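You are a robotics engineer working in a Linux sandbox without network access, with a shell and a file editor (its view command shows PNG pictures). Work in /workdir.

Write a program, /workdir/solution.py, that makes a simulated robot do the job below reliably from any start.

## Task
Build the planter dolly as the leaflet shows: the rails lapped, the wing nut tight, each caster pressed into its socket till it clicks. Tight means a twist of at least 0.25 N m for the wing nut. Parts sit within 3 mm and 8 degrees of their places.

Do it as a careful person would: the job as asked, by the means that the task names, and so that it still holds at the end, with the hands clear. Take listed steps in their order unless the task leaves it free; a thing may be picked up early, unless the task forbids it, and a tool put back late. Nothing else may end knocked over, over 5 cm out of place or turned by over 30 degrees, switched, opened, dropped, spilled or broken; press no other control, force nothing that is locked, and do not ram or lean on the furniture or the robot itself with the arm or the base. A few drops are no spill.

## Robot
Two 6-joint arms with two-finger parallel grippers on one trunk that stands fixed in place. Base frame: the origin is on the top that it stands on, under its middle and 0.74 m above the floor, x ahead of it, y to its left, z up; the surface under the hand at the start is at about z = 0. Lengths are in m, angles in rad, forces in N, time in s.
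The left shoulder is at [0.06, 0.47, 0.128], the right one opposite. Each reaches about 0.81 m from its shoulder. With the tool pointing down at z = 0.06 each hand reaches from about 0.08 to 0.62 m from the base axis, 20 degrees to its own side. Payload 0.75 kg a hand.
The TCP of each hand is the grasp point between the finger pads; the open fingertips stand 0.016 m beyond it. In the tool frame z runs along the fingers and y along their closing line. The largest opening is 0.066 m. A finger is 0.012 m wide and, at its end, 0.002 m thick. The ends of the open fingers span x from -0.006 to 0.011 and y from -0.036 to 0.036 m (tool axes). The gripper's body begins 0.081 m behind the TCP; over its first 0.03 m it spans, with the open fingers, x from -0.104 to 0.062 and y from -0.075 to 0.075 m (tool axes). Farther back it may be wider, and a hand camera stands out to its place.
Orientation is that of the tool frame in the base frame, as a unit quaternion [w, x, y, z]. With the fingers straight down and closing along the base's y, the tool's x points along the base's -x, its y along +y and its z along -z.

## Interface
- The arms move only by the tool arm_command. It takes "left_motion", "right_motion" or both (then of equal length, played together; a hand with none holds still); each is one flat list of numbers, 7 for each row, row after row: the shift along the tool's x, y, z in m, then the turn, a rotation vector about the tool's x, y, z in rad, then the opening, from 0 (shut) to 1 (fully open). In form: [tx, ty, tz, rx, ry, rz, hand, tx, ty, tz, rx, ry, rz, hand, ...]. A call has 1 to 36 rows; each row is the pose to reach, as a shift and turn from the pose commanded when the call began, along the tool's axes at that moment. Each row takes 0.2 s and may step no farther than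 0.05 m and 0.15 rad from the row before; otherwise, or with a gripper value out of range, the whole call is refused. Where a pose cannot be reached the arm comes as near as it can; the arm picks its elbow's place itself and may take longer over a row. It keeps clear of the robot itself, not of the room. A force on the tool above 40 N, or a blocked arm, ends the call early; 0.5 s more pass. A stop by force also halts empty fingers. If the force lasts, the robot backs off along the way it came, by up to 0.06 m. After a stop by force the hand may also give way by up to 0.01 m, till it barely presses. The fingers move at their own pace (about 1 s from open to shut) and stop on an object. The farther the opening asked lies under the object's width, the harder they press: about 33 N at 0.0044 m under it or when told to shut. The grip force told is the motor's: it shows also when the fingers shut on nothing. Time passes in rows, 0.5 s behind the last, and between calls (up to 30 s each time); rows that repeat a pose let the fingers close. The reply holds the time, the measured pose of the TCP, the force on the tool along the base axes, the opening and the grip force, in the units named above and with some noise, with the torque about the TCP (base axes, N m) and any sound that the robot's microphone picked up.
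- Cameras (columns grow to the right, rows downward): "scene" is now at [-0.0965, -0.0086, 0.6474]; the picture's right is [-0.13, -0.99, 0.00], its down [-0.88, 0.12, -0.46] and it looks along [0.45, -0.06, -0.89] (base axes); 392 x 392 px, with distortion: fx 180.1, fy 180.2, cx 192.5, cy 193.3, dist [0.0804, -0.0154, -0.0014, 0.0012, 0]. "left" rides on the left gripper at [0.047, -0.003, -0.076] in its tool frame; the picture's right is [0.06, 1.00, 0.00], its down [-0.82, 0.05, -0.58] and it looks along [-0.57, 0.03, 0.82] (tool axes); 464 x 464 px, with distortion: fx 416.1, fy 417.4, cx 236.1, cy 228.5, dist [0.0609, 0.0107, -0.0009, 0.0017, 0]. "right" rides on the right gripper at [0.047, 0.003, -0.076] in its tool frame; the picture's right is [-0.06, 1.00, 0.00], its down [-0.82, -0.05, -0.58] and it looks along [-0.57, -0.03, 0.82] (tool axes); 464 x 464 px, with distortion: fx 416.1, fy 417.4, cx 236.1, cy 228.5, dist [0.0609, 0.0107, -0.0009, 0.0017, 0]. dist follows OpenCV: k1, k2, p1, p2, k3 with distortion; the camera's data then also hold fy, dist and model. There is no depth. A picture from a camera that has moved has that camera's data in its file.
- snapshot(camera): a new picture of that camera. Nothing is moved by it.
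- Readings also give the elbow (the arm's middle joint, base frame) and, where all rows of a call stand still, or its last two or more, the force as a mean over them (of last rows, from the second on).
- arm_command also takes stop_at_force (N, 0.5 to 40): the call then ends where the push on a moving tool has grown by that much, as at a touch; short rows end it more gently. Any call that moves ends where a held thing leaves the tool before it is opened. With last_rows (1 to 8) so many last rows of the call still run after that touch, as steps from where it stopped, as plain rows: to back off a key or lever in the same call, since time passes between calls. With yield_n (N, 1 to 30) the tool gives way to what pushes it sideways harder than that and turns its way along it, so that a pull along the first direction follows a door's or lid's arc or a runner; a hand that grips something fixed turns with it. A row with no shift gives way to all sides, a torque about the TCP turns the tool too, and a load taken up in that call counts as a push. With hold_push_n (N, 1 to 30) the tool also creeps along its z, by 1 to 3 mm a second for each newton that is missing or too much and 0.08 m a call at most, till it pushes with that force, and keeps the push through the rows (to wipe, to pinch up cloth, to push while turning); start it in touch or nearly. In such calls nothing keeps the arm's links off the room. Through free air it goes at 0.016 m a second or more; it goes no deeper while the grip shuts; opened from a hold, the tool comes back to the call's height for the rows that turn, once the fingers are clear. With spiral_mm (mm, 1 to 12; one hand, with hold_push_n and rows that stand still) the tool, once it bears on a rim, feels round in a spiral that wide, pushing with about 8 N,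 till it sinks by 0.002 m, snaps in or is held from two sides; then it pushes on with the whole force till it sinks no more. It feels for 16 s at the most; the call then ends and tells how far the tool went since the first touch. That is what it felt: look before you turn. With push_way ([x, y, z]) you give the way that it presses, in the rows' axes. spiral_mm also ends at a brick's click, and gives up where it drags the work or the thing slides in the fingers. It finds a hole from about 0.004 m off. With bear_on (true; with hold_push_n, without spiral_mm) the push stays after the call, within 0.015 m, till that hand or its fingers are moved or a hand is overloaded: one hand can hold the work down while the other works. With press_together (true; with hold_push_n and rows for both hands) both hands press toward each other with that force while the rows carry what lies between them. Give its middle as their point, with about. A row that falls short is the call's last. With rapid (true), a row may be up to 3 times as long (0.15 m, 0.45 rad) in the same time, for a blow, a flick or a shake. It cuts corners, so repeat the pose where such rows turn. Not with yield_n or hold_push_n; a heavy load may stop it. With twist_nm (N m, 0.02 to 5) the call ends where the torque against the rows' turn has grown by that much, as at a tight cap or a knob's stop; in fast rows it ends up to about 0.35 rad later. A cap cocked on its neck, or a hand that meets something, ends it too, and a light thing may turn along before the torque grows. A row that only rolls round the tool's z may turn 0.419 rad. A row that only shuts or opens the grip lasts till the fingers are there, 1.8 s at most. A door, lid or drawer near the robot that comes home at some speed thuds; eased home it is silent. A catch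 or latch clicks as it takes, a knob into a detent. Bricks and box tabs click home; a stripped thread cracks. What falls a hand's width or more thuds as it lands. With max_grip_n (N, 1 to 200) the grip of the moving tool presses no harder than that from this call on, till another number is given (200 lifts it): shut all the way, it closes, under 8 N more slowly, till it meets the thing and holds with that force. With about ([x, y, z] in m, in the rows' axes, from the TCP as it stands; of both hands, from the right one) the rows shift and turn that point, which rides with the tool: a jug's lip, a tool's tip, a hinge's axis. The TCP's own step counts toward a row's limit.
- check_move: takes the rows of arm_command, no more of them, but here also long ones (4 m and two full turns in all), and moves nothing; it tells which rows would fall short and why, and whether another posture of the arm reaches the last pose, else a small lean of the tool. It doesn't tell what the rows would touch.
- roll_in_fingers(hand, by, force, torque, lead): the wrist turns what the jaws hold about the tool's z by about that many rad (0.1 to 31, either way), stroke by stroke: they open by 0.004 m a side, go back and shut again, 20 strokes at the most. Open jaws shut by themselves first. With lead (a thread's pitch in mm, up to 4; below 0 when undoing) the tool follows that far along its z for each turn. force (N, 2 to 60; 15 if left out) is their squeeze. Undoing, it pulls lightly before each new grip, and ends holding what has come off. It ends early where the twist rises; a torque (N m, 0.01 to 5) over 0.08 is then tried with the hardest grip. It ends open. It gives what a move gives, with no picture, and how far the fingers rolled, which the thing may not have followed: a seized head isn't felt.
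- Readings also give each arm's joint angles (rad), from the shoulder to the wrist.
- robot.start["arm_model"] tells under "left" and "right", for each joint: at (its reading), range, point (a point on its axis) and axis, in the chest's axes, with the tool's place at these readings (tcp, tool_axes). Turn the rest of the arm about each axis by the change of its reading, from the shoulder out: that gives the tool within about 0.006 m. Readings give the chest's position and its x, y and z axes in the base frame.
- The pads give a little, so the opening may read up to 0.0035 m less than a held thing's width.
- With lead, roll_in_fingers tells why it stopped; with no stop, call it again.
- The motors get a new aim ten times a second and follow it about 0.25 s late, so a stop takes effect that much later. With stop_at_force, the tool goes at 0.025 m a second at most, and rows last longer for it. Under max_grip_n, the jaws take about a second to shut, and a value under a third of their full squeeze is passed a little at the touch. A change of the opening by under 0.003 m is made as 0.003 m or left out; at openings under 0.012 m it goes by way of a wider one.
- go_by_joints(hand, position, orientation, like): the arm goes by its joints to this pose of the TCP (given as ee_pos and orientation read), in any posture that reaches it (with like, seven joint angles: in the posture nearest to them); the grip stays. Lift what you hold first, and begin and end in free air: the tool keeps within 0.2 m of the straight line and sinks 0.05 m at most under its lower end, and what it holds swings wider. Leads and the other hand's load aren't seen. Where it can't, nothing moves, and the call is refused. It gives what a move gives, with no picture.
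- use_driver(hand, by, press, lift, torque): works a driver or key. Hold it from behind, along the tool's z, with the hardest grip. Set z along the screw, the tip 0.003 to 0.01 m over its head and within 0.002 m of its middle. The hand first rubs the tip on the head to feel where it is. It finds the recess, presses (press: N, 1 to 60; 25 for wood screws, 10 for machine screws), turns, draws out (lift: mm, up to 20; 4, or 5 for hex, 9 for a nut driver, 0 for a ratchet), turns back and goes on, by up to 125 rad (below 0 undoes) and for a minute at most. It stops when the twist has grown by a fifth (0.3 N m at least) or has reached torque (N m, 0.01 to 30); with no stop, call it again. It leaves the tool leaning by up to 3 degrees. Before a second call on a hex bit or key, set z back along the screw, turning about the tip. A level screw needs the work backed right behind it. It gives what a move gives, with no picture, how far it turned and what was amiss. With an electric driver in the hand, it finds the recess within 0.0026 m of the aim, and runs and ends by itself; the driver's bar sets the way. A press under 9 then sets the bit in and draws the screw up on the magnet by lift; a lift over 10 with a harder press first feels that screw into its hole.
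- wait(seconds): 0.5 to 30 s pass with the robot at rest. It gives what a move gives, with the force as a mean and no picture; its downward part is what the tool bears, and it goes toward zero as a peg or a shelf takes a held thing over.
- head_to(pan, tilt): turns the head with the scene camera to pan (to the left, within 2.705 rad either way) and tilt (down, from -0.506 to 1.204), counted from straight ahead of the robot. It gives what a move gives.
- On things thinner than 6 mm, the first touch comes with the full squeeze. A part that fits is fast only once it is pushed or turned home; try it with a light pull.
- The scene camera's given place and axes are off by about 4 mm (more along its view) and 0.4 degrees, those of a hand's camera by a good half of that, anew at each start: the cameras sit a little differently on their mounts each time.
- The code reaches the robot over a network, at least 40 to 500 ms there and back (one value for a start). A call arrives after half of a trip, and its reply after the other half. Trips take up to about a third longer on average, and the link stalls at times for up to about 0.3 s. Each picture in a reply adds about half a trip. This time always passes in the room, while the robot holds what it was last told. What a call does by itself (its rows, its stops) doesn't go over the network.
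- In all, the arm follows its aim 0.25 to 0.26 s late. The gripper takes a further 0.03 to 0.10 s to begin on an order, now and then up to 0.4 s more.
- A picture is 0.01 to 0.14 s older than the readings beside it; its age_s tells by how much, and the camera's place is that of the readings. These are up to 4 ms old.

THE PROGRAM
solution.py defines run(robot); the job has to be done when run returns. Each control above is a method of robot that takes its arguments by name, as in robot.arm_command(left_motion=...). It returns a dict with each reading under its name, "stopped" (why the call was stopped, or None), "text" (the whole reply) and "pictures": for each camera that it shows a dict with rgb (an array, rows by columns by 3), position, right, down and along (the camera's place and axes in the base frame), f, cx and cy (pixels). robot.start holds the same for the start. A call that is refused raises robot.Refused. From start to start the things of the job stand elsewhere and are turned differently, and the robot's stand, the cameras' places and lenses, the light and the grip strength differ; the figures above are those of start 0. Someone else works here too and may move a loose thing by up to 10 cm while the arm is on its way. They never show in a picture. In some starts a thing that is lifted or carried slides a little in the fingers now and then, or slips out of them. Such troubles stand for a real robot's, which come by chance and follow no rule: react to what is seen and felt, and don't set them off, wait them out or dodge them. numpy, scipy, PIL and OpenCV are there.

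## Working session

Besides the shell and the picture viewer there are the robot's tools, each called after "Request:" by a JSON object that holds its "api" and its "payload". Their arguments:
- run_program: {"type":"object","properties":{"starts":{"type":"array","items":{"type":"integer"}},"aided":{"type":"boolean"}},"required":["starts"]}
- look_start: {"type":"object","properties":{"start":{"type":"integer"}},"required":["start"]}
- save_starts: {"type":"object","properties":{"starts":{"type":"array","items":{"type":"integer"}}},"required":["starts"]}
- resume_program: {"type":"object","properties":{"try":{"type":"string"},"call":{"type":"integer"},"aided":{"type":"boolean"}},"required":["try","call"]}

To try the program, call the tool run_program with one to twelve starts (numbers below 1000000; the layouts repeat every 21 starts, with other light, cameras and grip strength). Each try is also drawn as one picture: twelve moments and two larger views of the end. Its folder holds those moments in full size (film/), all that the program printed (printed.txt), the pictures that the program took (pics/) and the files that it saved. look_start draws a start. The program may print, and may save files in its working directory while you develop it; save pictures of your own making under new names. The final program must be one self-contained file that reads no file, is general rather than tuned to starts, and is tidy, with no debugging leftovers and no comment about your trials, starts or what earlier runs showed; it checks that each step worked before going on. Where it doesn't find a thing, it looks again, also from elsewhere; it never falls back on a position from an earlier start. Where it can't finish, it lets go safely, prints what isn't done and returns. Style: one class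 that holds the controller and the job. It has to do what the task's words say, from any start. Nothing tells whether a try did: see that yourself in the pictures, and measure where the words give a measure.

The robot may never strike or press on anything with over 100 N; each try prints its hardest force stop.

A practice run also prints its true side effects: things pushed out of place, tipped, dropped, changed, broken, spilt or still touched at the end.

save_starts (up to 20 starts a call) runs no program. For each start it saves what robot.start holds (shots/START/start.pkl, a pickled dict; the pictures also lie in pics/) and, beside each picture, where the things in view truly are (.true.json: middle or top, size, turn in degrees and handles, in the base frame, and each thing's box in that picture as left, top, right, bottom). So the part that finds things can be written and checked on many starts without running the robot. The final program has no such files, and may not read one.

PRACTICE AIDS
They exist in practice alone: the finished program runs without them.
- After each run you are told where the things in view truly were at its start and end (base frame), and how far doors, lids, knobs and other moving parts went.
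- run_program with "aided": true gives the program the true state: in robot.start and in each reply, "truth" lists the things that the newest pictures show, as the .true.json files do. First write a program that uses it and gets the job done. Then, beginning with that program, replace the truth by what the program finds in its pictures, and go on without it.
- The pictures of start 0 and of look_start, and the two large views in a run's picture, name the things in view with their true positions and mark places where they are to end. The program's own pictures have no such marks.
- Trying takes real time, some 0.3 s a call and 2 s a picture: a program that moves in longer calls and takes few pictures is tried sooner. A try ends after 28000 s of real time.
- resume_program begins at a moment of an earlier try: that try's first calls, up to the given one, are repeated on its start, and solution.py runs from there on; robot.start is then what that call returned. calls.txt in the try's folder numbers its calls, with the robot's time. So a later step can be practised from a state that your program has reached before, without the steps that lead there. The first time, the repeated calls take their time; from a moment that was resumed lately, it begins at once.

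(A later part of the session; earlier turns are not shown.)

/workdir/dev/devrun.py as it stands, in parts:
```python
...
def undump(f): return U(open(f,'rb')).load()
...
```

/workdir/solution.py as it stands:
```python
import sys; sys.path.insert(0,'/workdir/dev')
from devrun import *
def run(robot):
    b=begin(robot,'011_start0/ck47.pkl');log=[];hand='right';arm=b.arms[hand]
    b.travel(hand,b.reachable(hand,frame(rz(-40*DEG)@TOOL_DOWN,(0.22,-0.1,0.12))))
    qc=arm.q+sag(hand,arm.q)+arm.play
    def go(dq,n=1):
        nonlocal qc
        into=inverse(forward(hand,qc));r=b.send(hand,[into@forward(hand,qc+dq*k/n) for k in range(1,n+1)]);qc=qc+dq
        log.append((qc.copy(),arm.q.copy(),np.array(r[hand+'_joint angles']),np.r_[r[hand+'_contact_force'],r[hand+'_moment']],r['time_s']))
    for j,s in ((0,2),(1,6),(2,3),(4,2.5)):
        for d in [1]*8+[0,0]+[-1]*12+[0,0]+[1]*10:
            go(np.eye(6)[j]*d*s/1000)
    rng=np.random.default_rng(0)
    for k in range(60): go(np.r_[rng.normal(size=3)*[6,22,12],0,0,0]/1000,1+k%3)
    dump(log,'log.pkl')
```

```bash
cd /workdir; cat src/70_*.py src/80_*.py src/90_*.py; cat dev/devrun.py dev/hook.py dev/b11.py dev/b12.py
```

```text
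    # ------------------------------------------------------------ planning

    def rooms(self, without=()):
        """Height maps widened by ever smaller margins, each with what it costs to need no more than that."""
        heights = self.terrain(without)
        return [(widened(heights, margin * MM), cost) for margin, cost in ((12, 0), (7, 0.6), (3.5, 2.5))]

    def stance(self, hand, pose, grasp, rooms, backing):
        """Cost and joint angles for taking up this tool pose with open jaws, coming from backing; None if it cannot."""
        if pose[2, 2] > -0.55:
            return None
        q, before = (self.joints(hand, shifted(pose, share * backing), 0.02) for share in (0, 1))
        if q is None or before is None or np.abs(q - before).max() > 1:
            return None
        points = apply(pose, gripper_points(min(grasp.width + 2 * JAW_GAP, 66 * MM)))
        for heights, cost in rooms:
            if all(headroom(heights, points + share * backing) > 1.4 * MM for share in (0, 0.3, 0.6, 1)):
                return cost + max(strain(q), strain(before)) + 4 * (1 + pose[2, 2]), q
        return None

    def stances(self, poses, grasps, rooms, picking, hands=HANDS):
        """The ways to hold a part in one of these poses, cheapest first."""
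        found = []
        for (k, grasp), pose in itertools.product(enumerate(grasps), poses):
            tool = pose @ grasp.pose
            for hand in hands if tool[2, 2] < -0.55 and abs(tool[2, 1]) < 0.45 else ():
                way = self.stance(hand, tool, grasp, rooms, -tool[:3, 2] * BACK_OFF if picking else UP * HOVER)
                if way:
                    found.append(Record(hand=hand, grasp=grasp, pose=pose, cost=way[0] + grasp.cost / 2, q=way[1]))
        return sorted(found, key=lambda way: way.cost)

    @staticmethod
    def paired(picks, places):
        """The cheapest pick and place that use the same hand and grasp; None if there are none."""
        pairs = [(pick, place) for pick in picks for place in places
                 if pick.hand == place.hand and pick.grasp is place.grasp]
        return min(pairs, key=lambda p: p[0].cost + p[1].cost + 0.15 * np.abs(p[0].q - p[1].q).max(), default=None)

    def free_spots(self, item, towards):
        """Places on the table where a part may be put down for a while, best first."""
        taken = self.terrain([item]) > 0
        if self.site is not None:
            taken |= height_map([thing(BOLT_RAIL, self.site), thing(CROSS_RAIL, self.site @ LAPPED)]) > 0
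        room = cv2.distanceTransform(np.uint8(~taken), cv2.DIST_L2, 5) * MAP_CELL
        spots = np.mgrid[0.1:0.52:0.03, self.area[0, 1] + 0.1:self.area[1, 1] - 0.1:0.03].reshape(2, -1).T
        spare = room[cell_of(spots)] - min(item.kind.shape.radius, 0.05)
        reach = np.min([np.linalg.norm(spots - SHOULDER[hand][:2], axis=1) for hand in HANDS], axis=0)
        cost = (np.linalg.norm(spots - middle_of(item)[:2], axis=1) + np.linalg.norm(spots - towards[:2], axis=1)
                + 12 * np.maximum(0.06 - spare, 0) + 3 * np.maximum(np.abs(reach - 0.4) - 0.1, 0))
        return [spots[k] for k in np.argsort(cost) if spare[k] > 0.02], widened(np.uint8(taken), 0.018)

    def layovers(self, item, towards):
        """Groups of resting poses for a part, one group for each free spot."""
        spots, taken = self.free_spots(item, towards)
        for spot in spots:
            poses = []
            for way in item.kind.rests[:2]:
                middle = apply(way.pose, item.kind.shape.middle) * [1, 1, 0]
                poses += [turn @ shifted(way.pose, -middle) for turn in spun(frame(place=(*spot, 0)), 12)]
            yield [pose for pose in poses if not taken[cell_of(apply(pose, item.kind.shape.skin))].any()]

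    def plan(self, item, goals, grasps=None, aside=False):
        """A pick and a place that bring a part to one of the goals, else to where it can better be taken from.

        Returns the pick, the place, and whether that place is a goal.
        """
        rooms, usual = self.rooms([item]), GRASPS[item.kind.name]
        picks = self.stances(same_looking(item), usual if grasps is None else usual + grasps, rooms, True)
        places = self.stances(goals, grasps or usual, rooms, False)
        direct = None if aside else self.paired(picks, places)
        if not picks or not (places or aside):
            raise RuntimeError(f'there is no room to {"place" if picks else "take"} the {item.kind.name}')
        best = (direct[0].cost + direct[1].cost, *direct, True) if direct else (math.inf,)
        first, second = ({(way.hand, id(way.grasp)): way for way in ways[::-1]} for ways in (picks, places))
        fallback, finds = None, 0
        least = picks[0].cost + min((way.cost for way in places), default=0) + LAYOVER_COST
        for poses in itertools.islice(self.layovers(item, goals[0][:3, 3]), 60):
            if best[0] < least + 3 or finds > 5 or (fallback and not places):
                break
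            for pose in poses:
                ways = (way for pick in first.values()
                        for way in self.stances([pose], [pick.grasp], rooms, False, [pick.hand]))
                there = self.paired(first.values(), list(ways))
                if there is None:
                    continue
                fallback = fallback or there
                again = spun(pose, 12 if abs(pose[2, 2]) > 0.9 else 4) if item.kind is SOCKET else [pose]
                onward = self.paired([way for place in second.values() for way in
                                      self.stances(again, [place.grasp], rooms, True, [place.hand])], second.values())
                if onward:
                    cost = sum(way.cost for way in there + onward) + LAYOVER_COST
                    best = min(best, (cost, *there, False), key=lambda option: option[0])
            finds += best[0] < math.inf
        if best[0] < math.inf:
            return best[1:]
        if fallback is None:
            raise RuntimeError(f'the {item.kind.name} cannot be brought any nearer')
        return *fallback, False

    def sites(self):
        """Poses for the bolt rail at which the whole dolly has room and is in reach, best first."""
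        rail = self.first(BOLT_RAIL)
        grid = np.mgrid[0.14:0.44:0.01, -0.36:0.37:0.01, 0:math.pi:5 * DEG].reshape(3, -1).T
        grid = np.r_[[[*rail.pose[:2, 3], heading(rail.pose)]], grid]
        along = np.linspace(-0.135, 0.135, 13)[:, None]
        way = np.c_[np.cos(grid[:, 2]), np.sin(grid[:, 2])][:, None]
        bolt, cross = (grid[:, None, :2] + along * axis for axis in (way, way[..., ::-1] * [-1, 1]))

        def gap(things, points):
            room = cv2.distanceTransform(np.uint8(height_map(things) == 0), cv2.DIST_L2, 5) * MAP_CELL
            return room[cell_of(points)].min(1) - 26 * MM

        both = np.concatenate([bolt, cross], axis=1)
        fixed = gap([item for item in self.things if item.kind.name not in GRASPS] + self.robot_parts, both)
        reach = np.min([np.linalg.norm(both[:, [0, 6, 12, 13, 25]] - SHOULDER[hand][:2], axis=2) for hand in HANDS], 0)
        cost = 40 * np.maximum(0.035 - fixed, 0) + 25 * np.maximum(reach - 0.52, 0).sum(1) + 0.8
        cost += 2.0 * (gap([self.first(CROSS_RAIL)], bolt) < SITE_MARGIN)
        for item in self.things:
            if item.kind.name in GRASPS:
                spans = [np.maximum(np.linalg.norm(grid[:, :2] - SHOULDER[hand][:2], axis=1),
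                                    np.linalg.norm((middle_of(item) - SHOULDER[hand])[:2]) - 0.05) for hand in HANDS]
                cost += np.interp(np.minimum(*spans), [0.56, 0.64], [0, 0.7])
            if item.kind in (SOCKET, NUT, CASTER):
                cost += np.interp(gap([item], both), [SITE_MARGIN, SITE_MARGIN + MM, 0.08], [0.7, 0.25, 0])
        cost[0] -= 0.8
        usable = (fixed > 0.012) & (reach.max(1) < 0.575) & (reach[:, 1] < 0.56) & (reach.min(1) > 0.2)
        usable &= (both[..., 1] > self.area[0, 1] + 0.04).all(1) & (both[..., 1] < self.area[1, 1] - 0.04).all(1)
        return [frame(rz(grid[k, 2]), (*grid[k, :2], 0)) for k in np.argsort(cost) if usable[k]][:400]

    def first(self, of_kind):
        return next((item for item in self.things if item.kind is of_kind), None)

    # ------------------------------------------------------------ picking and placing

    def reachable(self, hand, pose):
        q = self.joints(hand, pose, -0.03)
        if q is None:
            raise RuntimeError(f'the {hand} arm does not reach that far')
        return q

    def pick(self, item, way):
        """Takes a part the planned way, having seen that it is still there."""
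        hand, grasp, arm = way.hand, way.grasp, self.arms[way.hand]
        label = inverse(item.pose) @ way.pose

        def aim(back):
            return item.pose @ label @ grasp.pose @ frame(place=(0, 0, -back))

        arm.opening = opening_for(grasp.width + 2 * JAW_GAP)
        self.travel(hand, self.reachable(hand, aim(BACK_OFF)))
        self.confirm(item, self.look(hand))
        self.glide(hand, aim(16 * MM))
        self.settle(hand, grasp.spot, apply(aim(16 * MM), grasp.spot), 2 * MM, 2)
        self.glide(hand, aim(3 * MM))
        self.settle(hand, grasp.spot, apply(aim(0), grasp.spot), 0.9 * MM)
        self.set_opening(hand, 0.0)
        self.note('shut', hand, to_twist(inverse(aim(0)) @ self.tool(hand)), arm.width * 1000)
        if abs(arm.width - grasp.width) > 5 * MM:
            raise RuntimeError(f'the fingers missed the {item.kind.name}')
        item.pose = item.pose @ label
        arm.held, arm.grasp, arm.grip = item, grasp, inverse(self.tool(hand)) @ item.pose
        arm.grip[1, 3] -= apply(arm.grip @ grasp.pose, grasp.spot)[1]

    def hover(self, hand, goal, lift):
        """The tool pose that holds the part this high over its goal."""
        return shifted(goal @ inverse(self.arms[hand].grip), UP * lift)

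    def let_go(self, hand):
        """Opens the jaws and draws the hand straight up."""
        arm = self.arms[hand]
        if arm.held:
            arm.held.pose = self.tool(hand) @ arm.grip
        self.set_opening(hand, opening_for(arm.width + 2 * JAW_GAP))
        arm.held = None
        self.lift(hand, HOVER)

    def lift(self, hand, height):
        points = self.moving_points(hand)
        path = self.raised(hand, self.arms[hand].q, apply(self.tool(hand), points)[:, 2].min() + height, points)
        if path and len(path) > 1:
            self.follow(hand, path[1:])

    def put_down(self, hand, goal):
        """Sets the held part down on a level top."""
        arm, item = self.arms[hand], self.arms[hand].held
        self.travel(hand, self.reachable(hand, self.hover(hand, goal, HOVER)))
        self.check_grip(hand, self.look(hand))
        self.glide(hand, self.hover(hand, goal, 10 * MM))
        self.glide(hand, self.hover(hand, goal, 3 * MM))
        self.settle(hand, arm.grip[:3, 3], goal[:3, 3], 1.0 * MM, 2)
        self.note('down', hand, to_twist(inverse(goal) @ self.tool(hand) @ arm.grip))
        self.let_go(hand)
        item.pose = shifted(goal, (item.pose - goal)[:3, 3] * [1, 1, 0])

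    def fetch(self, item, goals, grasps=None):
        """Gets a part into a hand so that it can go to one of the goals; returns that hand and that goal."""
        for _ in range(4):
            pick, place, direct = self.plan(item, goals, grasps)
            self.pick(item, pick)
            if direct:
                return place.hand, place.pose
            self.put_down(place.hand, place.pose)
        raise RuntimeError(f'no good hold on the {item.kind.name} was found')

    # ------------------------------------------------------------ fitting parts together

    def line_up(self, hand, base, seat, way_in):
        """Looks at the held part and at its seat on the base, from a pose that shows both."""
        goal = base.pose @ seat
        over = self.hover(hand, goal, way_in.travel + HOVER)
        mouth = frame(place=apply(goal, way_in.tip) + UP * way_in.travel)
        ring = np.array([apply(turn, (11 * MM, 0, 2 * MM)) for turn in spun(mouth, 12)])
        ahead, left = unit(np.cross(over[:3, 1], UP)), over[:3, 1]
        options = [self.joints(hand, shifted(over, x * ahead + y * left + z * UP)) for x in np.arange(-3, 4) * 0.02
                   for y in (0, -0.04, 0.04, -0.06, 0.06) for z in (0, 0.03)]
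        options = self.free_poses(hand, [q for q in options if q is not None], 8 * MM)
        self.travel(hand, min(options, default=self.reachable(hand, over), key=lambda q: 3 * apart(
            self.tool(hand, q), over)[0] - self.visible_share(hand, q, ring, base)))
        view = self.look(hand)
        self.check_grip(hand, view)
        self.confirm(base, view, mouth[:3, 3])

    def feed(self, hand, goal, way_in):
        """Lowers the held part into its seat as far as it slides with a light touch; returns how far it is in."""
        tip = apply(self.arms[hand].grip, way_in.tip)
        mouth = apply(goal, way_in.tip) + UP * way_in.travel

        def depth():
            return (mouth - apply(self.tool(hand), tip))[2]

        for gap in (25 * MM, 9 * MM):
            self.glide(hand, self.hover(hand, goal, way_in.travel + gap))
        self.note('settle', self.nudge(hand, tip, mouth + UP * 6 * MM) * 1000)
        self.settle(hand, tip, mouth + UP * 3.5 * MM, 0.6 * MM, 5)
        shortfall = 0
        while depth() < way_in.travel - 0.5 * MM and shortfall < 4 * MM:
            before, step = depth(), min(3.5 * MM, way_in.travel + MM - depth())
            if before < 2 * MM:
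                self.nudge(hand, tip, mouth - UP * (before + step), stride=2 * MM)
            else:
                self.glide(hand, shifted(self.tool(hand), -UP * step), stride=2 * MM)
            gained = depth() - before
            shortfall = shortfall + step - gained if gained < 0.6 * step else 0
            self.note('feed', (apply(self.tool(hand), tip) - mouth) * 1000, np.array(self.reply[f'{hand}_contact_force']))
        reached = depth()
        self.ease(hand, shortfall + MM)
        return reached

    def insert(self, hand, base, goal):
        """Enters the held part into its seat, trying round about if it lands on the rim."""
        arm, seat = self.arms[hand], inverse(base.pose) @ goal
        way_in = ENTRIES[arm.held.kind.name]
        for offset in [0, 0, 1.3, -1.3, 1.3j, -1.3j]:
            self.line_up(hand, base, seat, way_in)
            aside = rz(heading(self.tool(hand))) @ [offset.real * MM, offset.imag * MM, 0]
            if self.feed(hand, shifted(base.pose @ seat, aside), way_in) > way_in.safe:
                arm.held.built = True
                return
        raise RuntimeError(f'the {arm.held.kind.name} does not go in')

    # ------------------------------------------------------------ the job

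    def loose(self, of_kind):
        """The parts of a kind that are not built in yet, nearest to the dolly first."""
        parts = [item for item in self.things if item.kind is of_kind and item.seat is None]
        return sorted(parts, key=lambda item: np.linalg.norm(middle_of(item) - self.site[:3, 3]))

    def goals_of(self, of_kind):
        """Where parts of a kind go, on the dolly at its site."""
        if of_kind is CROSS_RAIL:
            return spun(self.site @ LAPPED, 2)
        if of_kind is NUT:
            return spun(shifted(self.site, UP * BOLT_TOP), 12)
        height = RAIL_TOP - SOCKET_NECK + (SOCKET_HEIGHT if of_kind is CASTER else 0)
        holes = [turn @ frame(place=(HOLE_SPAN, 0, height)) for turn in spun(self.site, 4)]
        filled = [item.pose[:3, 3] for item in self.things if item.kind is of_kind and item.seat is not None]
        return [pose for hole in holes if all(np.linalg.norm(hole[:3, 3] - place) > 0.05 for place in filled)
                for pose in spun(hole)]

    def choose_site(self):
        movable = [item for item in self.things if item.kind.name in GRASPS]
        rooms = self.rooms(movable)
        for site in self.sites():
            if (self.stances(spun(site, 2), GRASPS[BOLT_RAIL.name], rooms, False)
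                    and self.stances(spun(site @ LAPPED, 2), GRASPS[CROSS_RAIL.name], rooms, False)):
                self.site = site
                return
        raise RuntimeError('there is no room for the dolly')

    def clear_site(self, rails):
        """Moves aside the loose parts that lie where these rails are to go."""
        kept = widened(height_map(rails), SITE_MARGIN - 4 * MM)
        for item in self.things:
            if (item.kind.name in GRASPS and all(item.kind is not rail.kind for rail in rails)
                    and item.kind is not BOLT_RAIL and kept[cell_of(apply(item.pose, item.kind.shape.skin))].any()):
                pick, place, _ = self.plan(item, self.goals_of(item.kind), NUT_TURNING if item.kind is NUT else None, True)
                self.pick(item, pick)
                self.put_down(place.hand, place.pose)

    def lay_bolt_rail(self):
        rail = self.first(BOLT_RAIL)
        self.choose_site()
        self.clear_site([thing(BOLT_RAIL, self.site)])
        if apart(rail.pose, self.site)[0] > 2 * MM or abs(wrap(heading(rail.pose) - heading(self.site), math.pi)) > DEG:
            self.put_down(*self.fetch(rail, spun(self.site, 2)))
        self.site = rail.pose
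        self.clear_site([thing(CROSS_RAIL, self.site @ LAPPED)])

"""dev harness: checkpoints, overlays, logging"""
import sys,time,pickle,os,io,traceback
sys.path.insert(0,'/workdir/dev')
import hook
G=hook.load();globals().update(G)
np.set_printoptions(precision=2,suppress=True,linewidth=200)
def registry():
    R={}
    for n,v in G.items():
        if isinstance(v,Record) and hasattr(v,'shape'): R['k:'+v.name]=v
        if isinstance(v,list) and v and isinstance(v[0],Record) and hasattr(v[0],'spot'):
            for i,g in enumerate(v): R[f'{n}:{i}']=g
    for n,l in GRASPS.items():
        for i,g in enumerate(l): R[f'g:{n}:{i}']=g
    return R
REG=registry();IDS={id(v):k for k,v in REG.items() if k.startswith('k:')}
class P(pickle.Pickler):
    def persistent_id(s,o): return IDS.get(id(o))
class U(pickle.Unpickler):
    def persistent_load(s,k): return REG[k]
def dump(o,f): P(open(f,'wb')).dump(o)
def undump(f): return U(open(f,'rb')).load()
class Proxy:
    def __init__(s,robot,n=0): s.r=robot;s.n=n;s.start=robot.start;s.Refused=robot.Refused;s.log=open('replies.txt','w');s.truth=None
    def __getattr__(s,name):
        f=getattr(s.r,name)
        def call(**k):
            s.n+=1
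            r=f(**k)
            if r.get('truth'): s.truth=r['truth']
            opt={a:b for a,b in k.items() if 'motion' not in a}
            rows=[len(b)//7 for a,b in k.items() if 'motion' in a]
            if name!='snapshot': s.log.write(f'#{s.n} {name} {rows} {opt}\n{r.get("text")}\n');s.log.flush()
            return r
        return call
def fmt(x):
    if isinstance(x,np.ndarray) and x.shape==(6,): return '[%s mm %s deg]'%((x[:3]*1000).round(1),(x[3:]/DEG).round(1))
    if isinstance(x,float): return '%.3f'%x
    return str(x)
def overlay(view,pairs,scale=2):
    im=cv2.resize(view.rgb,None,fx=scale,fy=scale,interpolation=cv2.INTER_CUBIC)
    for model,pose,col in pairs:
        for p in edge_samples(model,pose,view,(),6).pixels: cv2.circle(im,tuple(int(round(v)) for v in (p+.5)*scale-.5),1,col,-1)
    return im
class Dev(DollyBuilder):
    def say(s,*a): print(f'#{s.robot.n}',*[fmt(x) for x in a],flush=True)
    def note(s,what,*a):
        if what in('sighted','held'):
            item,view,found,extra=a
            before=item.pose if what=='sighted' else view.tool@s.arms[view.hand].grip
            d=np.r_[apply(found.pose,item.kind.shape.middle)-apply(before,item.kind.shape.middle),to_twist(found.pose@inverse(before))[3:]]
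            s.say(what,item.kind.name,'score %.2f/%.2f seen %.0f'%(found.score,found.weakest,found.seen),extra,*([d] if what=='sighted' else []))
            name=f'v{s.robot.n:03d}_{what}'
            cv2.imwrite(name+'.jpg',overlay(view,[(item.kind.shape,before,(255,0,0)),(item.kind.shape,found.pose,(0,255,0))])[:,:,::-1])
            dump((hook.slim(view),item.kind,before,found.pose,[thing(o.kind,o.pose) for o in s.things if o is not item],s.arms[view.hand].width),name+'.pkl')
        else: s.say(what,*a)
    def ck(s,label=''):
        dump({k:v for k,v in vars(s).items() if k!='robot'},f'ck{s.robot.n}.pkl');s.say('CK',label,'t=%.0f'%s.reply['time_s'])
    def status(s,hand,label=''):
        r=s.reply;s.say(label,(s.tool(hand)[:3,3]*1000).round(1),'F',np.array(r[hand+'_contact_force']),'M',np.array(r[hand+'_moment']),'w %.1f'%(r[hand+'_width']*1000),r['stopped'] or '')
    def shot(s,hand,name=None):
        v=s.look(hand);cv2.imwrite(name or f'v{s.robot.n:03d}_shot.jpg',cv2.resize(v.rgb,None,fx=2,fy=2,interpolation=cv2.INTER_CUBIC)[:,:,::-1]);return v
def begin(robot,ck=None):
    if ck is None: return Dev(Proxy(robot))
    b=Dev.__new__(Dev);vars(b).update(undump('/workdir/runs/'+ck));b.robot=Proxy(robot,int(ck.split('/ck')[1][:-4]));return b
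import glob,pickle,time,os
def load(extra=''):
    g={}
    src=''.join(open(f).read() for f in sorted(glob.glob('/workdir/src/*.py')))
    open('/workdir/tmp/all.py','w').write(src)
    exec(compile(src,'/workdir/tmp/all.py','exec'),g);return g
def slim(v):
    from types import SimpleNamespace as R
    return R(**{k:x for k,x in vars(v).items() if k in('rgb','f','centre','pinhole','pose','free','hand','mount','q','tool')})
from b8 import *
KN={k.name:k for k in KINDS}
def world(s):
    st=pickle.load(open(f'shots/{s}/start.pkl','rb'));b=DollyBuilder(Record(start=st));b.things=[];b.area=np.array([[-.04,-.58],[.76,.53]])
    for t in true_things(s):
        k=KN[NAME.get(t['name'],t['name'])];yaw=t['yaw']*DEG+(90*DEG if k is LEAFLET else 0)
        p=frame(rz(yaw))@k.rests[0].pose;p[:2,3]+=np.array(t['centre'][:2])-apply(p,k.shape.middle)[:2];p[2,3]+=max(0,t['foot_top_z'][0]+.001)*(t['foot_top_z'][0]>.01)
        b.things.append(thing(k,p))
    if not b.first(SOCKET_BLOCK): b.things.append(thing(SOCKET_BLOCK,frame(rz(90*DEG),(.28,.125,0))))
    return b
def pic(b):
    H=b.terrain();im=np.dstack([np.uint8(np.clip(H*3000+60*(H>0),0,255))]*3)
    im[...,0]|=np.uint8(height_map([thing(BOLT_RAIL,b.site),thing(CROSS_RAIL,b.site@LAPPED)])>0)*200
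    return im[::-1,::-1][60:440,100:800]
if __name__=='__main__':
    ims=[]
    for s in range(20):
        b=world(s);t=time.time();S=b.sites();print(s,len(S),round(time.time()-t,1),end='; ');b.site=S[0];ims.append(pic(b))
    sheet(ims,'tmp/a.png',4,0.55,labels=list(range(20)))
from b11 import *
def fake(b):
    L=b.log=[]
    def pick(item,way): b.arms[way.hand].held=item;item.pose=way.pose;L.append('%s%s(%.0f)'%(item.kind.name[:3],way.hand[0].upper(),way.cost))
    def put(hand,goal): b.arms[hand].held.pose=goal;b.arms[hand].held=None;L.append('v ')
    b.pick=pick;b.put_down=put
def job(b):
    b.lay_bolt_rail();b.log.append('| ')
    for k,n in ((CROSS_RAIL,1),(NUT,1),(SOCKET,4),(CASTER,4)):
        for i in range(n):
            it=b.loose(k)[0];h,g=b.fetch(it,b.goals_of(k),NUT_TURNING if k is NUT else None);it.pose=g;it.seat=g;b.arms[h].held=None;b.log.append('. ')
            if k is CASTER and not b.stances([g],CASTER_PRESSING,b.rooms([it]),True): b.log.append('NOPRESS ')
if __name__=='__main__':
    ims=[]
    for s in map(int,sys.argv[1:]):
        b=world(s);fake(b);t=time.time()
        try: job(b)
        except RuntimeError as e: b.log.append('FAIL '+str(e))
        print(s,round(time.time()-t),''.join(b.log),flush=True)
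```

```bash
cd /workdir; ls runs start0/pics pics shots; cat dev/b8.py dev/truth.py dev/m.py dev/sheet.py; ls runs/021_start0 runs/022_start0
```

```text
pics:

runs:
002_start1
003_start0
004_start0
005_start0
005_start1
005_start2
005_start3
006_start1
007_start0
008_start0
008_start13
008_start7
009_start0
009_start10
010_start1
010_start14
010_start19
010_start2
010_start6
010_start8
011_start0
012_start0
013_start0
014_start0
015_start0
016_start0
017_start0
018_start0
019_start0
020_start0
021_start0
022_start0

shots:
0
1
10
11
12
13
14
15
16
17
18
19
2
3
4
5
6
7
8
9

start0/pics:
000_left.json
000_left.png
000_right.json
000_right.png
000_scene.json
000_scene.png
import sys,pickle,glob,time;sys.path.insert(0,'/workdir/dev');import hook;G=hook.load();globals().update(G);from sheet import sheet
from truth import true_things
np.set_printoptions(precision=2,suppress=True,linewidth=200)
def revive(v):
    r=undistorted(dict(rgb=v.rgb,f=v.f,cx=v.centre[0],cy=v.centre[1],position=v.pose[:3,3],right=v.pose[:3,0],down=v.pose[:3,1],along=v.pose[:3,2]))
    v.gx,v.gy=r.gx,r.gy;classify(v);return v
NAME={'caster socket':'socket','stem caster':'caster'}
def report(things,s):
    out=[]
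    for t in true_things(s):
        n=NAME.get(t['name'],t['name']);c=[i for i in things if i.kind.name==n]
        if not c: out.append(n+' MISSING');continue
        i=min(c,key=lambda i:np.linalg.norm(middle_of(i)-t['centre']));e=(middle_of(i)-t['centre'])*1000
        out.append('%s %s%.1f/%.2f'%(n[:6],'' if np.linalg.norm(e)<3 else '!!'+str(e.round()),np.linalg.norm(e),i.score))
    print(s,' | '.join(sorted(out)))
if __name__=='__main__':
  G['DEBUG']=len(sys.argv)==2
  for d in sys.argv[1:]:
    tr,views,cor=pickle.load(open(d+'/log.pkl','rb'));s=int(d.split('start')[1]);views=[revive(v) for v in views]
    things=[thing(MAST,np.eye(4))]+[thing(ARM_BASE,frame(place=SHOULDER[h]*[1,1,0])) for h in HANDS];ts=[];A=table_area(views)
    for k in KINDS:
        t=time.time();things+=discover(k,k.count,views,things,A);ts.append(time.time()-t)
    report(things,s);print(np.array(ts),A[:,1])
    pickle.dump([(i.kind.name,i.pose) for i in things],open(f'tmp/world{s}.pkl','wb'))
import json,glob,numpy as np
def true_things(s):
    out={}
    for f in glob.glob(f'/workdir/shots/{s%21}/pics/*.true.json'):
        for t in json.load(open(f))['things']: out[(t['name'],tuple(t['centre']))]=t
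    return list(out.values())
import sys,glob,cv2
from sheet import sheet
# usage: m.py cols scale files...
fs=[f for a in sys.argv[3:] for f in sorted(glob.glob(a))]
sheet([cv2.imread(f)[:,:,::-1] for f in fs],'/workdir/tmp/a.png',int(sys.argv[1]),float(sys.argv[2]),[f.split('/')[-1][:-4] for f in fs])
import pickle,sys,numpy as np,cv2
def sheet(ims,out,cols=4,scale=1,labels=None):
    ims=[cv2.resize(np.ascontiguousarray(i),None,fx=scale,fy=scale,interpolation=cv2.INTER_CUBIC if scale>1 else cv2.INTER_AREA) for i in ims]
    h=max(i.shape[0] for i in ims);w=max(i.shape[1] for i in ims);rows=-(-len(ims)//cols)
    W=np.zeros((rows*h,cols*w,3),np.uint8)
    for k,i in enumerate(ims):
        if labels: cv2.putText(i,str(labels[k]),(3,14),0,0.5,(255,255,0),1)
        W[k//cols*h:k//cols*h+i.shape[0],k%cols*w:k%cols*w+i.shape[1]]=i
    cv2.imwrite(out,W[:,:,::-1])
runs/021_start0:
calls.txt
ck193.pkl
ck235.pkl
film
film.png
pics
printed.txt
replies.txt
solution.py
v157_sighted.jpg
v157_sighted.pkl
v166_held.jpg
v166_held.pkl
v166_sighted.jpg
v166_sighted.pkl
v179_held.jpg
v179_held.pkl
v179_sighted.jpg
v179_sighted.pkl
v235_shot.jpg

runs/022_start0:
calls.txt
film
film.png
log.pkl
pics
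printed.txt
replies.txt
solution.py
```

View /workdir/start0/pics/000_scene.png

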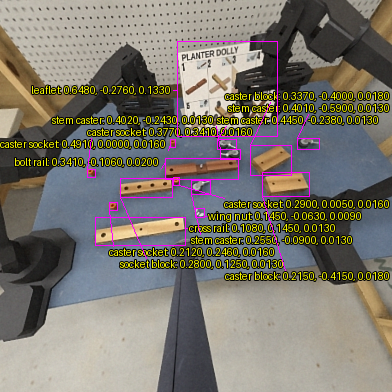

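```bash
cd /workdir; cat runs/021_start0/solution.py; tail -60 runs/021_start0/printed.txt | cut -c1-220; tail -12 runs/021_start0/replies.txt | cut -c1-900
```

```text
import sys; sys.path.insert(0,'/workdir/dev')
from devrun import *
def run(robot):
    b=begin(robot,'018_start0/ck154.pkl')
    for t in b.things: t.built=t.done=False
    base=b.first(FRAME);base.kind=BOLT_RAIL;base.built=True;base.pose=frame(rz(heading(base.pose)),base.pose[:3,3]*[1,1,0])
    c=thing(CROSS_RAIL,base.pose@LAPPED);c.built=True;b.things.append(c)
    nut=b.first(NUT);nut.pose=frame(rz(heading(nut.pose)),(*nut.pose[:2,3],RAIL_TOP))
    hand,goal=b.fetch(nut,spun(shifted(base.pose,UP*BOLT_TOP),12),NUT_TURNING);arm=b.arms[hand]
    b.insert(hand,base,shifted(goal,UP*(RAIL_TOP-BOLT_TOP)))
    def tr():
        b.robot.snapshot(camera='right');print([ (t['name'],t['centre'],t['yaw']) for t in b.robot.truth if t['name'] in('wing nut','cross rail')])
    tr();b.ck();print(arm.q)
    for k in range(20):
        push=bearing(hand,arm.q,10)
        b.send(hand,[push]*3);b.status(hand,'push')
        b.send(hand,[frame(rz(math.pi*i/12),(0,0,0.6*MM*i/12)) for i in range(1,13)],twist_nm=0.12);b.status(hand,k)
        if k%4==0 or b.reply['stopped']: tr()
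        if b.reply['stopped']: print(arm.q,b.reply['stopped']);break
        b.send(hand,[frame(rz(-math.pi))@inverse(push)@frame(rz(math.pi))])
        b.set_opening(hand,opening_for(0.054))
        b.send(hand,[frame(rz(-math.pi*i/8)) for i in range(1,9)])
        b.set_opening(hand,0)
        if k>8: b.ck()
    b.shot(hand);b.ck()
#157 sighted wing nut score 0.51/0.48 seen 101 0.978 [[ 1.2 -2.1  0. ] mm [ 0.  -0.  -0.8] deg]
#160 settle [-1.13 -1.86 -1.  ]
#161 settle [-0.87  0.83 -0.06]
#162 settle [0.17 1.28 0.03]
#163 settle [-0.05  0.84 -0.44]
#164 shut right [[0.3 0.8 2.7] mm [ 0.1 -0.  -0.2] deg] 16.000
#166 held wing nut score 0.43/0.37 seen 133 [[ 0.5 -0.2 -0.6] mm [-0.2  0.5  0.3] deg]
#166 sighted bolt rail score 0.67/0.57 seen 78 0.950 [[-1.3 -0.4 -0. ] mm [-0.   0.  -0.1] deg]
#169 settle [-0.96 -0.25 -0.72]
#170 settle [ 0.93  0.16 -0.85]
#171 settle [-0.27 -1.33 -1.82]
#172 settle [ 0.01 -0.68 -0.36]
#173 settle [0.37 0.87 1.  ]
#174 settle [-0.57 -0.91 -0.86]
#175 feed [0.27 0.91 1.03] [-2.6 -5.5  1.1]
#176 feed [0.49 1.62 0.22] [-3.9 -8.   6.7]
#179 held wing nut score 0.43/0.35 seen 134 [[ 0.   0.  -0.1] mm [-0.1 -0.1  0. ] deg]
#179 sighted bolt rail score 0.54/0.41 seen 63 0.949 [[ 0.5 -1.5  0. ] mm [-0.  0.  0.] deg]
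#182 settle [-0.04 -0.43 -1.2 ]
#183 settle [ 0.82 -0.29  0.21]
#184 settle [-0.46  1.97  0.46]
#185 settle [ 0.4   0.25 -0.83]
#186 settle [ 0.29 -0.14 -0.83]
#187 feed [2.15 2.52 1.37] [-3.5 -7.4 -0.3]
#188 feed [-0.6  -0.59 -2.73] [2.3 2.  2.5]
#189 feed [-0.82 -1.44 -6.  ] [-1.3  0.7  9.5]
#190 feed [-1.06 -1.42 -6.19] [-0.7  0.  15.3]
#191 feed [-0.89 -1.01 -6.46] [-1.6 -2.6 21.6]
[('cross rail', [0.225, -0.098, 0.013], -161.0), ('wing nut', [0.225, -0.098, 0.045], -40.0)]
#193 CK  t=351
[ 1.18  0.3   1.79 -0.01  1.02 -1.24]
#194 push [ 219.6 -101.1   49.7] F [-0.7 -0.1 14.5] M [ 0.26 -0.13  0.02] w 16.0 
#195 0 [ 218.8 -101.1   49. ] F [ 0.5  0.8 12.1] M [ 0.32  0.02 -0.02] w 16.0 
[('cross rail', [0.225, -0.098, 0.013], -161.0), ('wing nut', [0.225, -0.098, 0.044], 140.0)]
#201 push [ 219.2 -101.7   46.9] F [ 0.4  4.7 16.1] M [-0.05 -0.11 -0.03] w 16.0 
#202 1 [ 218.8 -101.7   46.2] F [ 1.4  3.6 12.5] M [0.   0.06 0.07] w 16.0 
#207 push [ 219.9 -103.1   45.8] F [ 2.3  6.7 17.8] M [-0.21 -0.01  0.  ] w 16.0 
#208 2 [ 217.6 -101.7   45. ] F [ 0.6  5.2 12.3] M [0.04 0.02 0.03] w 16.0 
#213 push [ 218.8 -102.8   45.1] F [ 0.3  2.4 15.2] M [-0.21 -0.04 -0.03] w 16.0 
#214 3 [ 218.3 -102.7   44. ] F [ 2.   5.8 15.6] M [-0.11  0.22  0.  ] w 16.0 
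#219 push [ 219.3 -103.3   43.8] F [-2.  -2.  14.1] M [ 0.02 -0.06 -0.02] w 16.0 
#220 4 [ 218.  -102.5   42.7] F [-3.  -1.9 11.6] M [ 0.35  0.03 -0.01] w 16.0 
[('cross rail', [0.224, -0.099, 0.013], -161.0), ('wing nut', [0.224, -0.1, 0.042], 141.0)]
#226 push [ 221.1 -104.3   43.3] F [ 1.1  5.  14.4] M [-0.07  0.05 -0.02] w 16.0 
#227 5 [ 213.7 -100.1   42.6] F [-2.6  2.6 10.9] M [0.17 0.   0.07] w 15.6 
#232 push [ 219.5 -102.6   43.4] F [ 3.3  6.5 14.9] M [ 0.01  0.03 -0.03] w 16.8 
#233 6 [ 219.4 -102.6   43.1] F [ 0.4 -1.2 -1.7] M [0.12 0.   0.01] w 16.8 stopped in row 12 (right hand): the torque grew by the amount asked; the commanded pose is now the measured one
[('cross rail', [0.225, -0.099, 0.013], -162.0), ('wing nut', [0.225, -0.1, 0.041], 178.0)]
[ 1.18  0.31  1.8  -0.01  1.01  1.38] stopped in row 12 (right hand): the torque grew by the amount asked; the commanded pose is now the measured one
#235 CK  t=426
right_orientation: [0.008, 0.098, 0.995, 0.011]
right_contact_force: [0.4, -1.2, -1.7]
right_moment: [0.12, 0.0, 0.01]
right_width: 0.0168
right_grip_force: 32.8
right_joint angles: [1.176, 0.309, 0.0, 1.798, -0.01, 1.011, 1.377]
right_elbow: [0.117, -0.334, 0.396]
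right joints allow a turn about the tool's z of: [1.571, -4.363]
chest position: [0.0, -0.0001, 0.1281]
chest axes: [[1.0, 0.0, 0.0], [0.0, 1.0, 0.0], [0.0, 0.0, 1.0]]
head pan, tilt: [-0.134, 1.094]
stopped in row 12 (right hand): the torque grew by the amount asked; the commanded pose is now the measured one
```

```bash
cd /workdir; cat > dev/c7.py <<'E'
from devrun import *
L=undump('/workdir/runs/022_start0/log.pkl')
qc=np.array([l[0] for l in L]);q=np.array([l[1] for l in L]);s=np.array([sag('right',x) for x in q])
d=(qc-q-s)*1000;dq=np.diff(q,axis=0)*1000;dc=np.diff(qc,axis=0)*1000
n=len(L)
for j in range(3):
    print('joint',j)
    for k in range(n-60,n-20): print('  dc %6.1f lead_before %6.1f -> dq %6.1f lead_after %6.1f rows %d'%(dc[k-1,j],d[k-1,j]+dc[k-1,j],dq[k-1,j],d[k,j],1+(k-(n-60))%3))
E
cd dev; python3 c7.py > ../tmp/o.txt; paste <(sed -n 1,41p ../tmp/o.txt) <(sed -n 42,82p ../tmp/o.txt)  <(sed -n 83,123p ../tmp/o.txt) | sed 's/lead_before/lb/g; s/lead_after/la/g; s/rows //g'
```

```text
joint 0	joint 1	joint 2
  dc    0.8 lb    5.5 -> dq    0.3 la    5.3 1	  dc   -2.9 lb    7.1 -> dq   -1.9 la    9.0 1	  dc    7.7 lb    7.8 -> dq    8.5 la   -0.7 1
  dc    0.6 lb    5.9 -> dq   -0.4 la    6.3 2	  dc  -11.8 lb   -2.8 -> dq    1.0 la   -3.8 2	  dc    4.3 lb    3.6 -> dq    4.1 la   -0.5 2
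  dc    7.8 lb   14.1 -> dq    9.0 la    5.1 3	  dc   20.8 lb   17.0 -> dq   -0.7 la   17.8 3	  dc   -8.4 lb   -8.9 -> dq    1.0 la   -9.9 3
  dc   -7.6 lb   -2.4 -> dq   -0.3 la   -2.1 1	  dc  -13.7 lb    4.1 -> dq    0.1 la    4.0 1	  dc    0.5 lb   -9.4 -> dq   -1.2 la   -8.2 1
  dc  -14.0 lb  -16.1 -> dq  -18.4 la    2.4 2	  dc   -4.8 lb   -0.8 -> dq   -0.0 la   -0.7 2	  dc  -15.0 lb  -23.2 -> dq  -13.2 la   -9.9 2
  dc   -4.4 lb   -2.0 -> dq   -1.8 la   -0.3 3	  dc  -12.0 lb  -12.7 -> dq   -0.6 la  -12.1 3	  dc   -3.8 lb  -13.7 -> dq  -11.6 la   -2.1 3
  dc    2.5 lb    2.2 -> dq   -0.5 la    2.7 1	  dc   22.9 lb   10.9 -> dq   -0.9 la   11.8 1	  dc   -1.5 lb   -3.6 -> dq    0.3 la   -3.9 1
  dc    8.2 lb   10.9 -> dq    4.5 la    6.4 2	  dc  -14.6 lb   -2.8 -> dq    0.0 la   -2.8 2	  dc    4.2 lb    0.3 -> dq    0.3 la    0.0 2
  dc    5.4 lb   11.8 -> dq    6.3 la    5.5 3	  dc    2.1 lb   -0.8 -> dq    0.5 la   -1.3 3	  dc   -8.9 lb   -8.9 -> dq   -2.1 la   -6.8 3
  dc   -5.5 lb   -0.1 -> dq   -1.2 la    1.1 1	  dc  -10.1 lb  -11.3 -> dq   -0.8 la  -10.5 1	  dc    2.6 lb   -4.2 -> dq   -0.2 la   -4.0 1
  dc   -6.1 lb   -4.9 -> dq   -3.2 la   -1.7 2	  dc   -4.6 lb  -15.1 -> dq   -1.8 la  -13.2 2	  dc   -1.9 lb   -5.9 -> dq   -0.9 la   -5.0 2
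  dc    3.2 lb    1.5 -> dq   -0.5 la    2.0 3	  dc    4.7 lb   -8.5 -> dq   -1.4 la   -7.1 3	  dc    4.3 lb   -0.7 -> dq    0.6 la   -1.3 3
  dc   -3.9 lb   -1.9 -> dq   -0.1 la   -1.8 1	  dc   -2.9 lb  -10.0 -> dq   -2.1 la   -7.9 1	  dc    9.4 lb    8.1 -> dq   13.5 la   -5.4 1
  dc    9.0 lb    7.2 -> dq    1.5 la    5.7 2	  dc  -27.7 lb  -35.6 -> dq  -23.3 la  -12.5 2	  dc   18.2 lb   12.7 -> dq   13.6 la   -0.8 2
  dc    8.1 lb   13.8 -> dq    8.6 la    5.2 3	  dc   17.2 lb    4.7 -> dq    0.1 la    4.5 3	  dc    3.2 lb    2.4 -> dq    5.4 la   -3.1 3
  dc   -1.9 lb    3.3 -> dq   -0.9 la    4.2 1	  dc   32.1 lb   36.6 -> dq    9.3 la   27.2 1	  dc   23.5 lb   20.4 -> dq   23.7 la   -3.4 1
  dc   10.8 lb   15.0 -> dq    6.0 la    9.0 2	  dc   28.9 lb   56.1 -> dq   32.2 la   23.9 2	  dc    4.3 lb    0.9 -> dq    0.2 la    0.5 2
  dc   -7.2 lb    1.7 -> dq   -0.0 la    1.7 3	  dc   -0.1 lb   23.8 -> dq    1.0 la   22.8 3	  dc    7.9 lb    8.3 -> dq    5.0 la    3.3 3
  dc   -7.7 lb   -6.0 -> dq   -5.1 la   -0.9 1	  dc    8.7 lb   31.5 -> dq    4.9 la   26.5 1	  dc    5.2 lb    8.5 -> dq   11.5 la   -3.1 1
  dc    4.2 lb    3.2 -> dq   -1.2 la    4.4 2	  dc  -26.1 lb    0.5 -> dq    1.4 la   -0.9 2	  dc   -7.9 lb  -11.1 -> dq   -6.8 la   -4.2 2
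  dc   -2.6 lb    1.8 -> dq    0.5 la    1.3 3	  dc  -25.7 lb  -26.6 -> dq  -11.5 la  -15.2 3	  dc   20.9 lb   16.6 -> dq    9.2 la    7.4 3
  dc   -3.0 lb   -1.7 -> dq   -1.1 la   -0.6 1	  dc    7.2 lb   -8.0 -> dq    0.9 la   -8.9 1	  dc   -3.1 lb    4.3 -> dq   -0.9 la    5.2 1
  dc    9.5 lb    8.9 -> dq    5.9 la    3.0 2	  dc   29.0 lb   20.1 -> dq    0.7 la   19.3 2	  dc    7.6 lb   12.8 -> dq    9.1 la    3.7 2
  dc  -13.2 lb  -10.2 -> dq   -7.0 la   -3.2 3	  dc    1.1 lb   20.5 -> dq   -1.3 la   21.7 3	  dc    8.2 lb   11.9 -> dq   10.3 la    1.5 3
  dc    6.0 lb    2.8 -> dq   -0.6 la    3.4 1	  dc  -13.6 lb    8.2 -> dq    1.5 la    6.5 1	  dc   21.9 lb   23.4 -> dq   19.5 la    3.8 1
  dc   -7.9 lb   -4.5 -> dq   -2.5 la   -2.0 2	  dc  -14.6 lb   -8.1 -> dq   -1.6 la   -6.6 2	  dc   11.2 lb   15.0 -> dq   10.5 la    4.5 2
  dc    0.3 lb   -1.7 -> dq   -3.1 la    1.4 3	  dc   44.1 lb   37.5 -> dq   13.5 la   23.9 3	  dc    2.3 lb    6.7 -> dq   10.9 la   -4.2 3
  dc   -3.8 lb   -2.4 -> dq   -1.4 la   -1.1 1	  dc   -8.3 lb   15.6 -> dq    0.6 la   15.1 1	  dc  -13.1 lb  -17.3 -> dq   -7.6 la   -9.7 1
  dc   -7.7 lb   -8.7 -> dq   -5.9 la   -2.9 2	  dc   13.9 lb   28.9 -> dq    5.6 la   23.3 2	  dc    7.0 lb   -2.7 -> dq   -1.1 la   -1.6 2
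  dc    7.8 lb    4.9 -> dq   -0.4 la    5.3 3	  dc  -16.6 lb    6.7 -> dq   -0.3 la    6.9 3	  dc   20.3 lb   18.6 -> dq   18.3 la    0.3 3
  dc   -1.7 lb    3.5 -> dq    1.1 la    2.5 1	  dc   34.6 lb   41.5 -> dq   18.7 la   22.8 1	  dc   -5.2 lb   -4.9 -> dq    1.0 la   -6.0 1
  dc   -4.4 lb   -2.0 -> dq    1.2 la   -3.2 2	  dc    5.5 lb   28.3 -> dq    4.1 la   24.2 2	  dc   12.4 lb    6.4 -> dq    5.1 la    1.3 2
  dc    1.0 lb   -2.2 -> dq   -4.5 la    2.3 3	  dc  -12.9 lb   11.3 -> dq    1.4 la    9.9 3	  dc  -16.1 lb  -14.8 -> dq   -4.0 la  -10.8 3
  dc   -8.4 lb   -6.1 -> dq   -8.6 la    2.5 1	  dc   11.1 lb   21.0 -> dq   -1.3 la   22.2 1	  dc   11.9 lb    1.1 -> dq    2.5 la   -1.4 1
  dc   -1.0 lb    1.5 -> dq   -2.8 la    4.3 2	  dc  -23.6 lb   -1.4 -> dq    0.2 la   -1.7 2	  dc   10.5 lb    9.1 -> dq    7.5 la    1.5 2
  dc   -7.7 lb   -3.4 -> dq   -5.7 la    2.3 3	  dc  -15.7 lb  -17.4 -> dq   -6.7 la  -10.8 3	  dc    7.5 lb    9.0 -> dq    9.5 la   -0.6 3
  dc  -13.5 lb  -11.2 -> dq   -9.6 la   -1.6 1	  dc    8.5 lb   -2.3 -> dq   -0.4 la   -1.9 1	  dc   -7.0 lb   -7.6 -> dq    1.8 la   -9.4 1
  dc    0.7 lb   -1.0 -> dq   -4.2 la    3.3 2	  dc   -1.7 lb   -3.6 -> dq    0.2 la   -3.8 2	  dc    2.4 lb   -7.0 -> dq   -1.1 la   -5.8 2
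  dc    4.2 lb    7.4 -> dq    0.0 la    7.4 3	  dc  -16.7 lb  -20.5 -> dq   -8.9 la  -11.7 3	  dc   17.1 lb   11.2 -> dq    9.4 la    1.8 3
  dc    4.4 lb   11.8 -> dq    1.8 la    9.9 1	  dc   18.6 lb    6.9 -> dq    0.7 la    6.0 1	  dc   14.0 lb   15.8 -> dq   10.5 la    5.2 1
```

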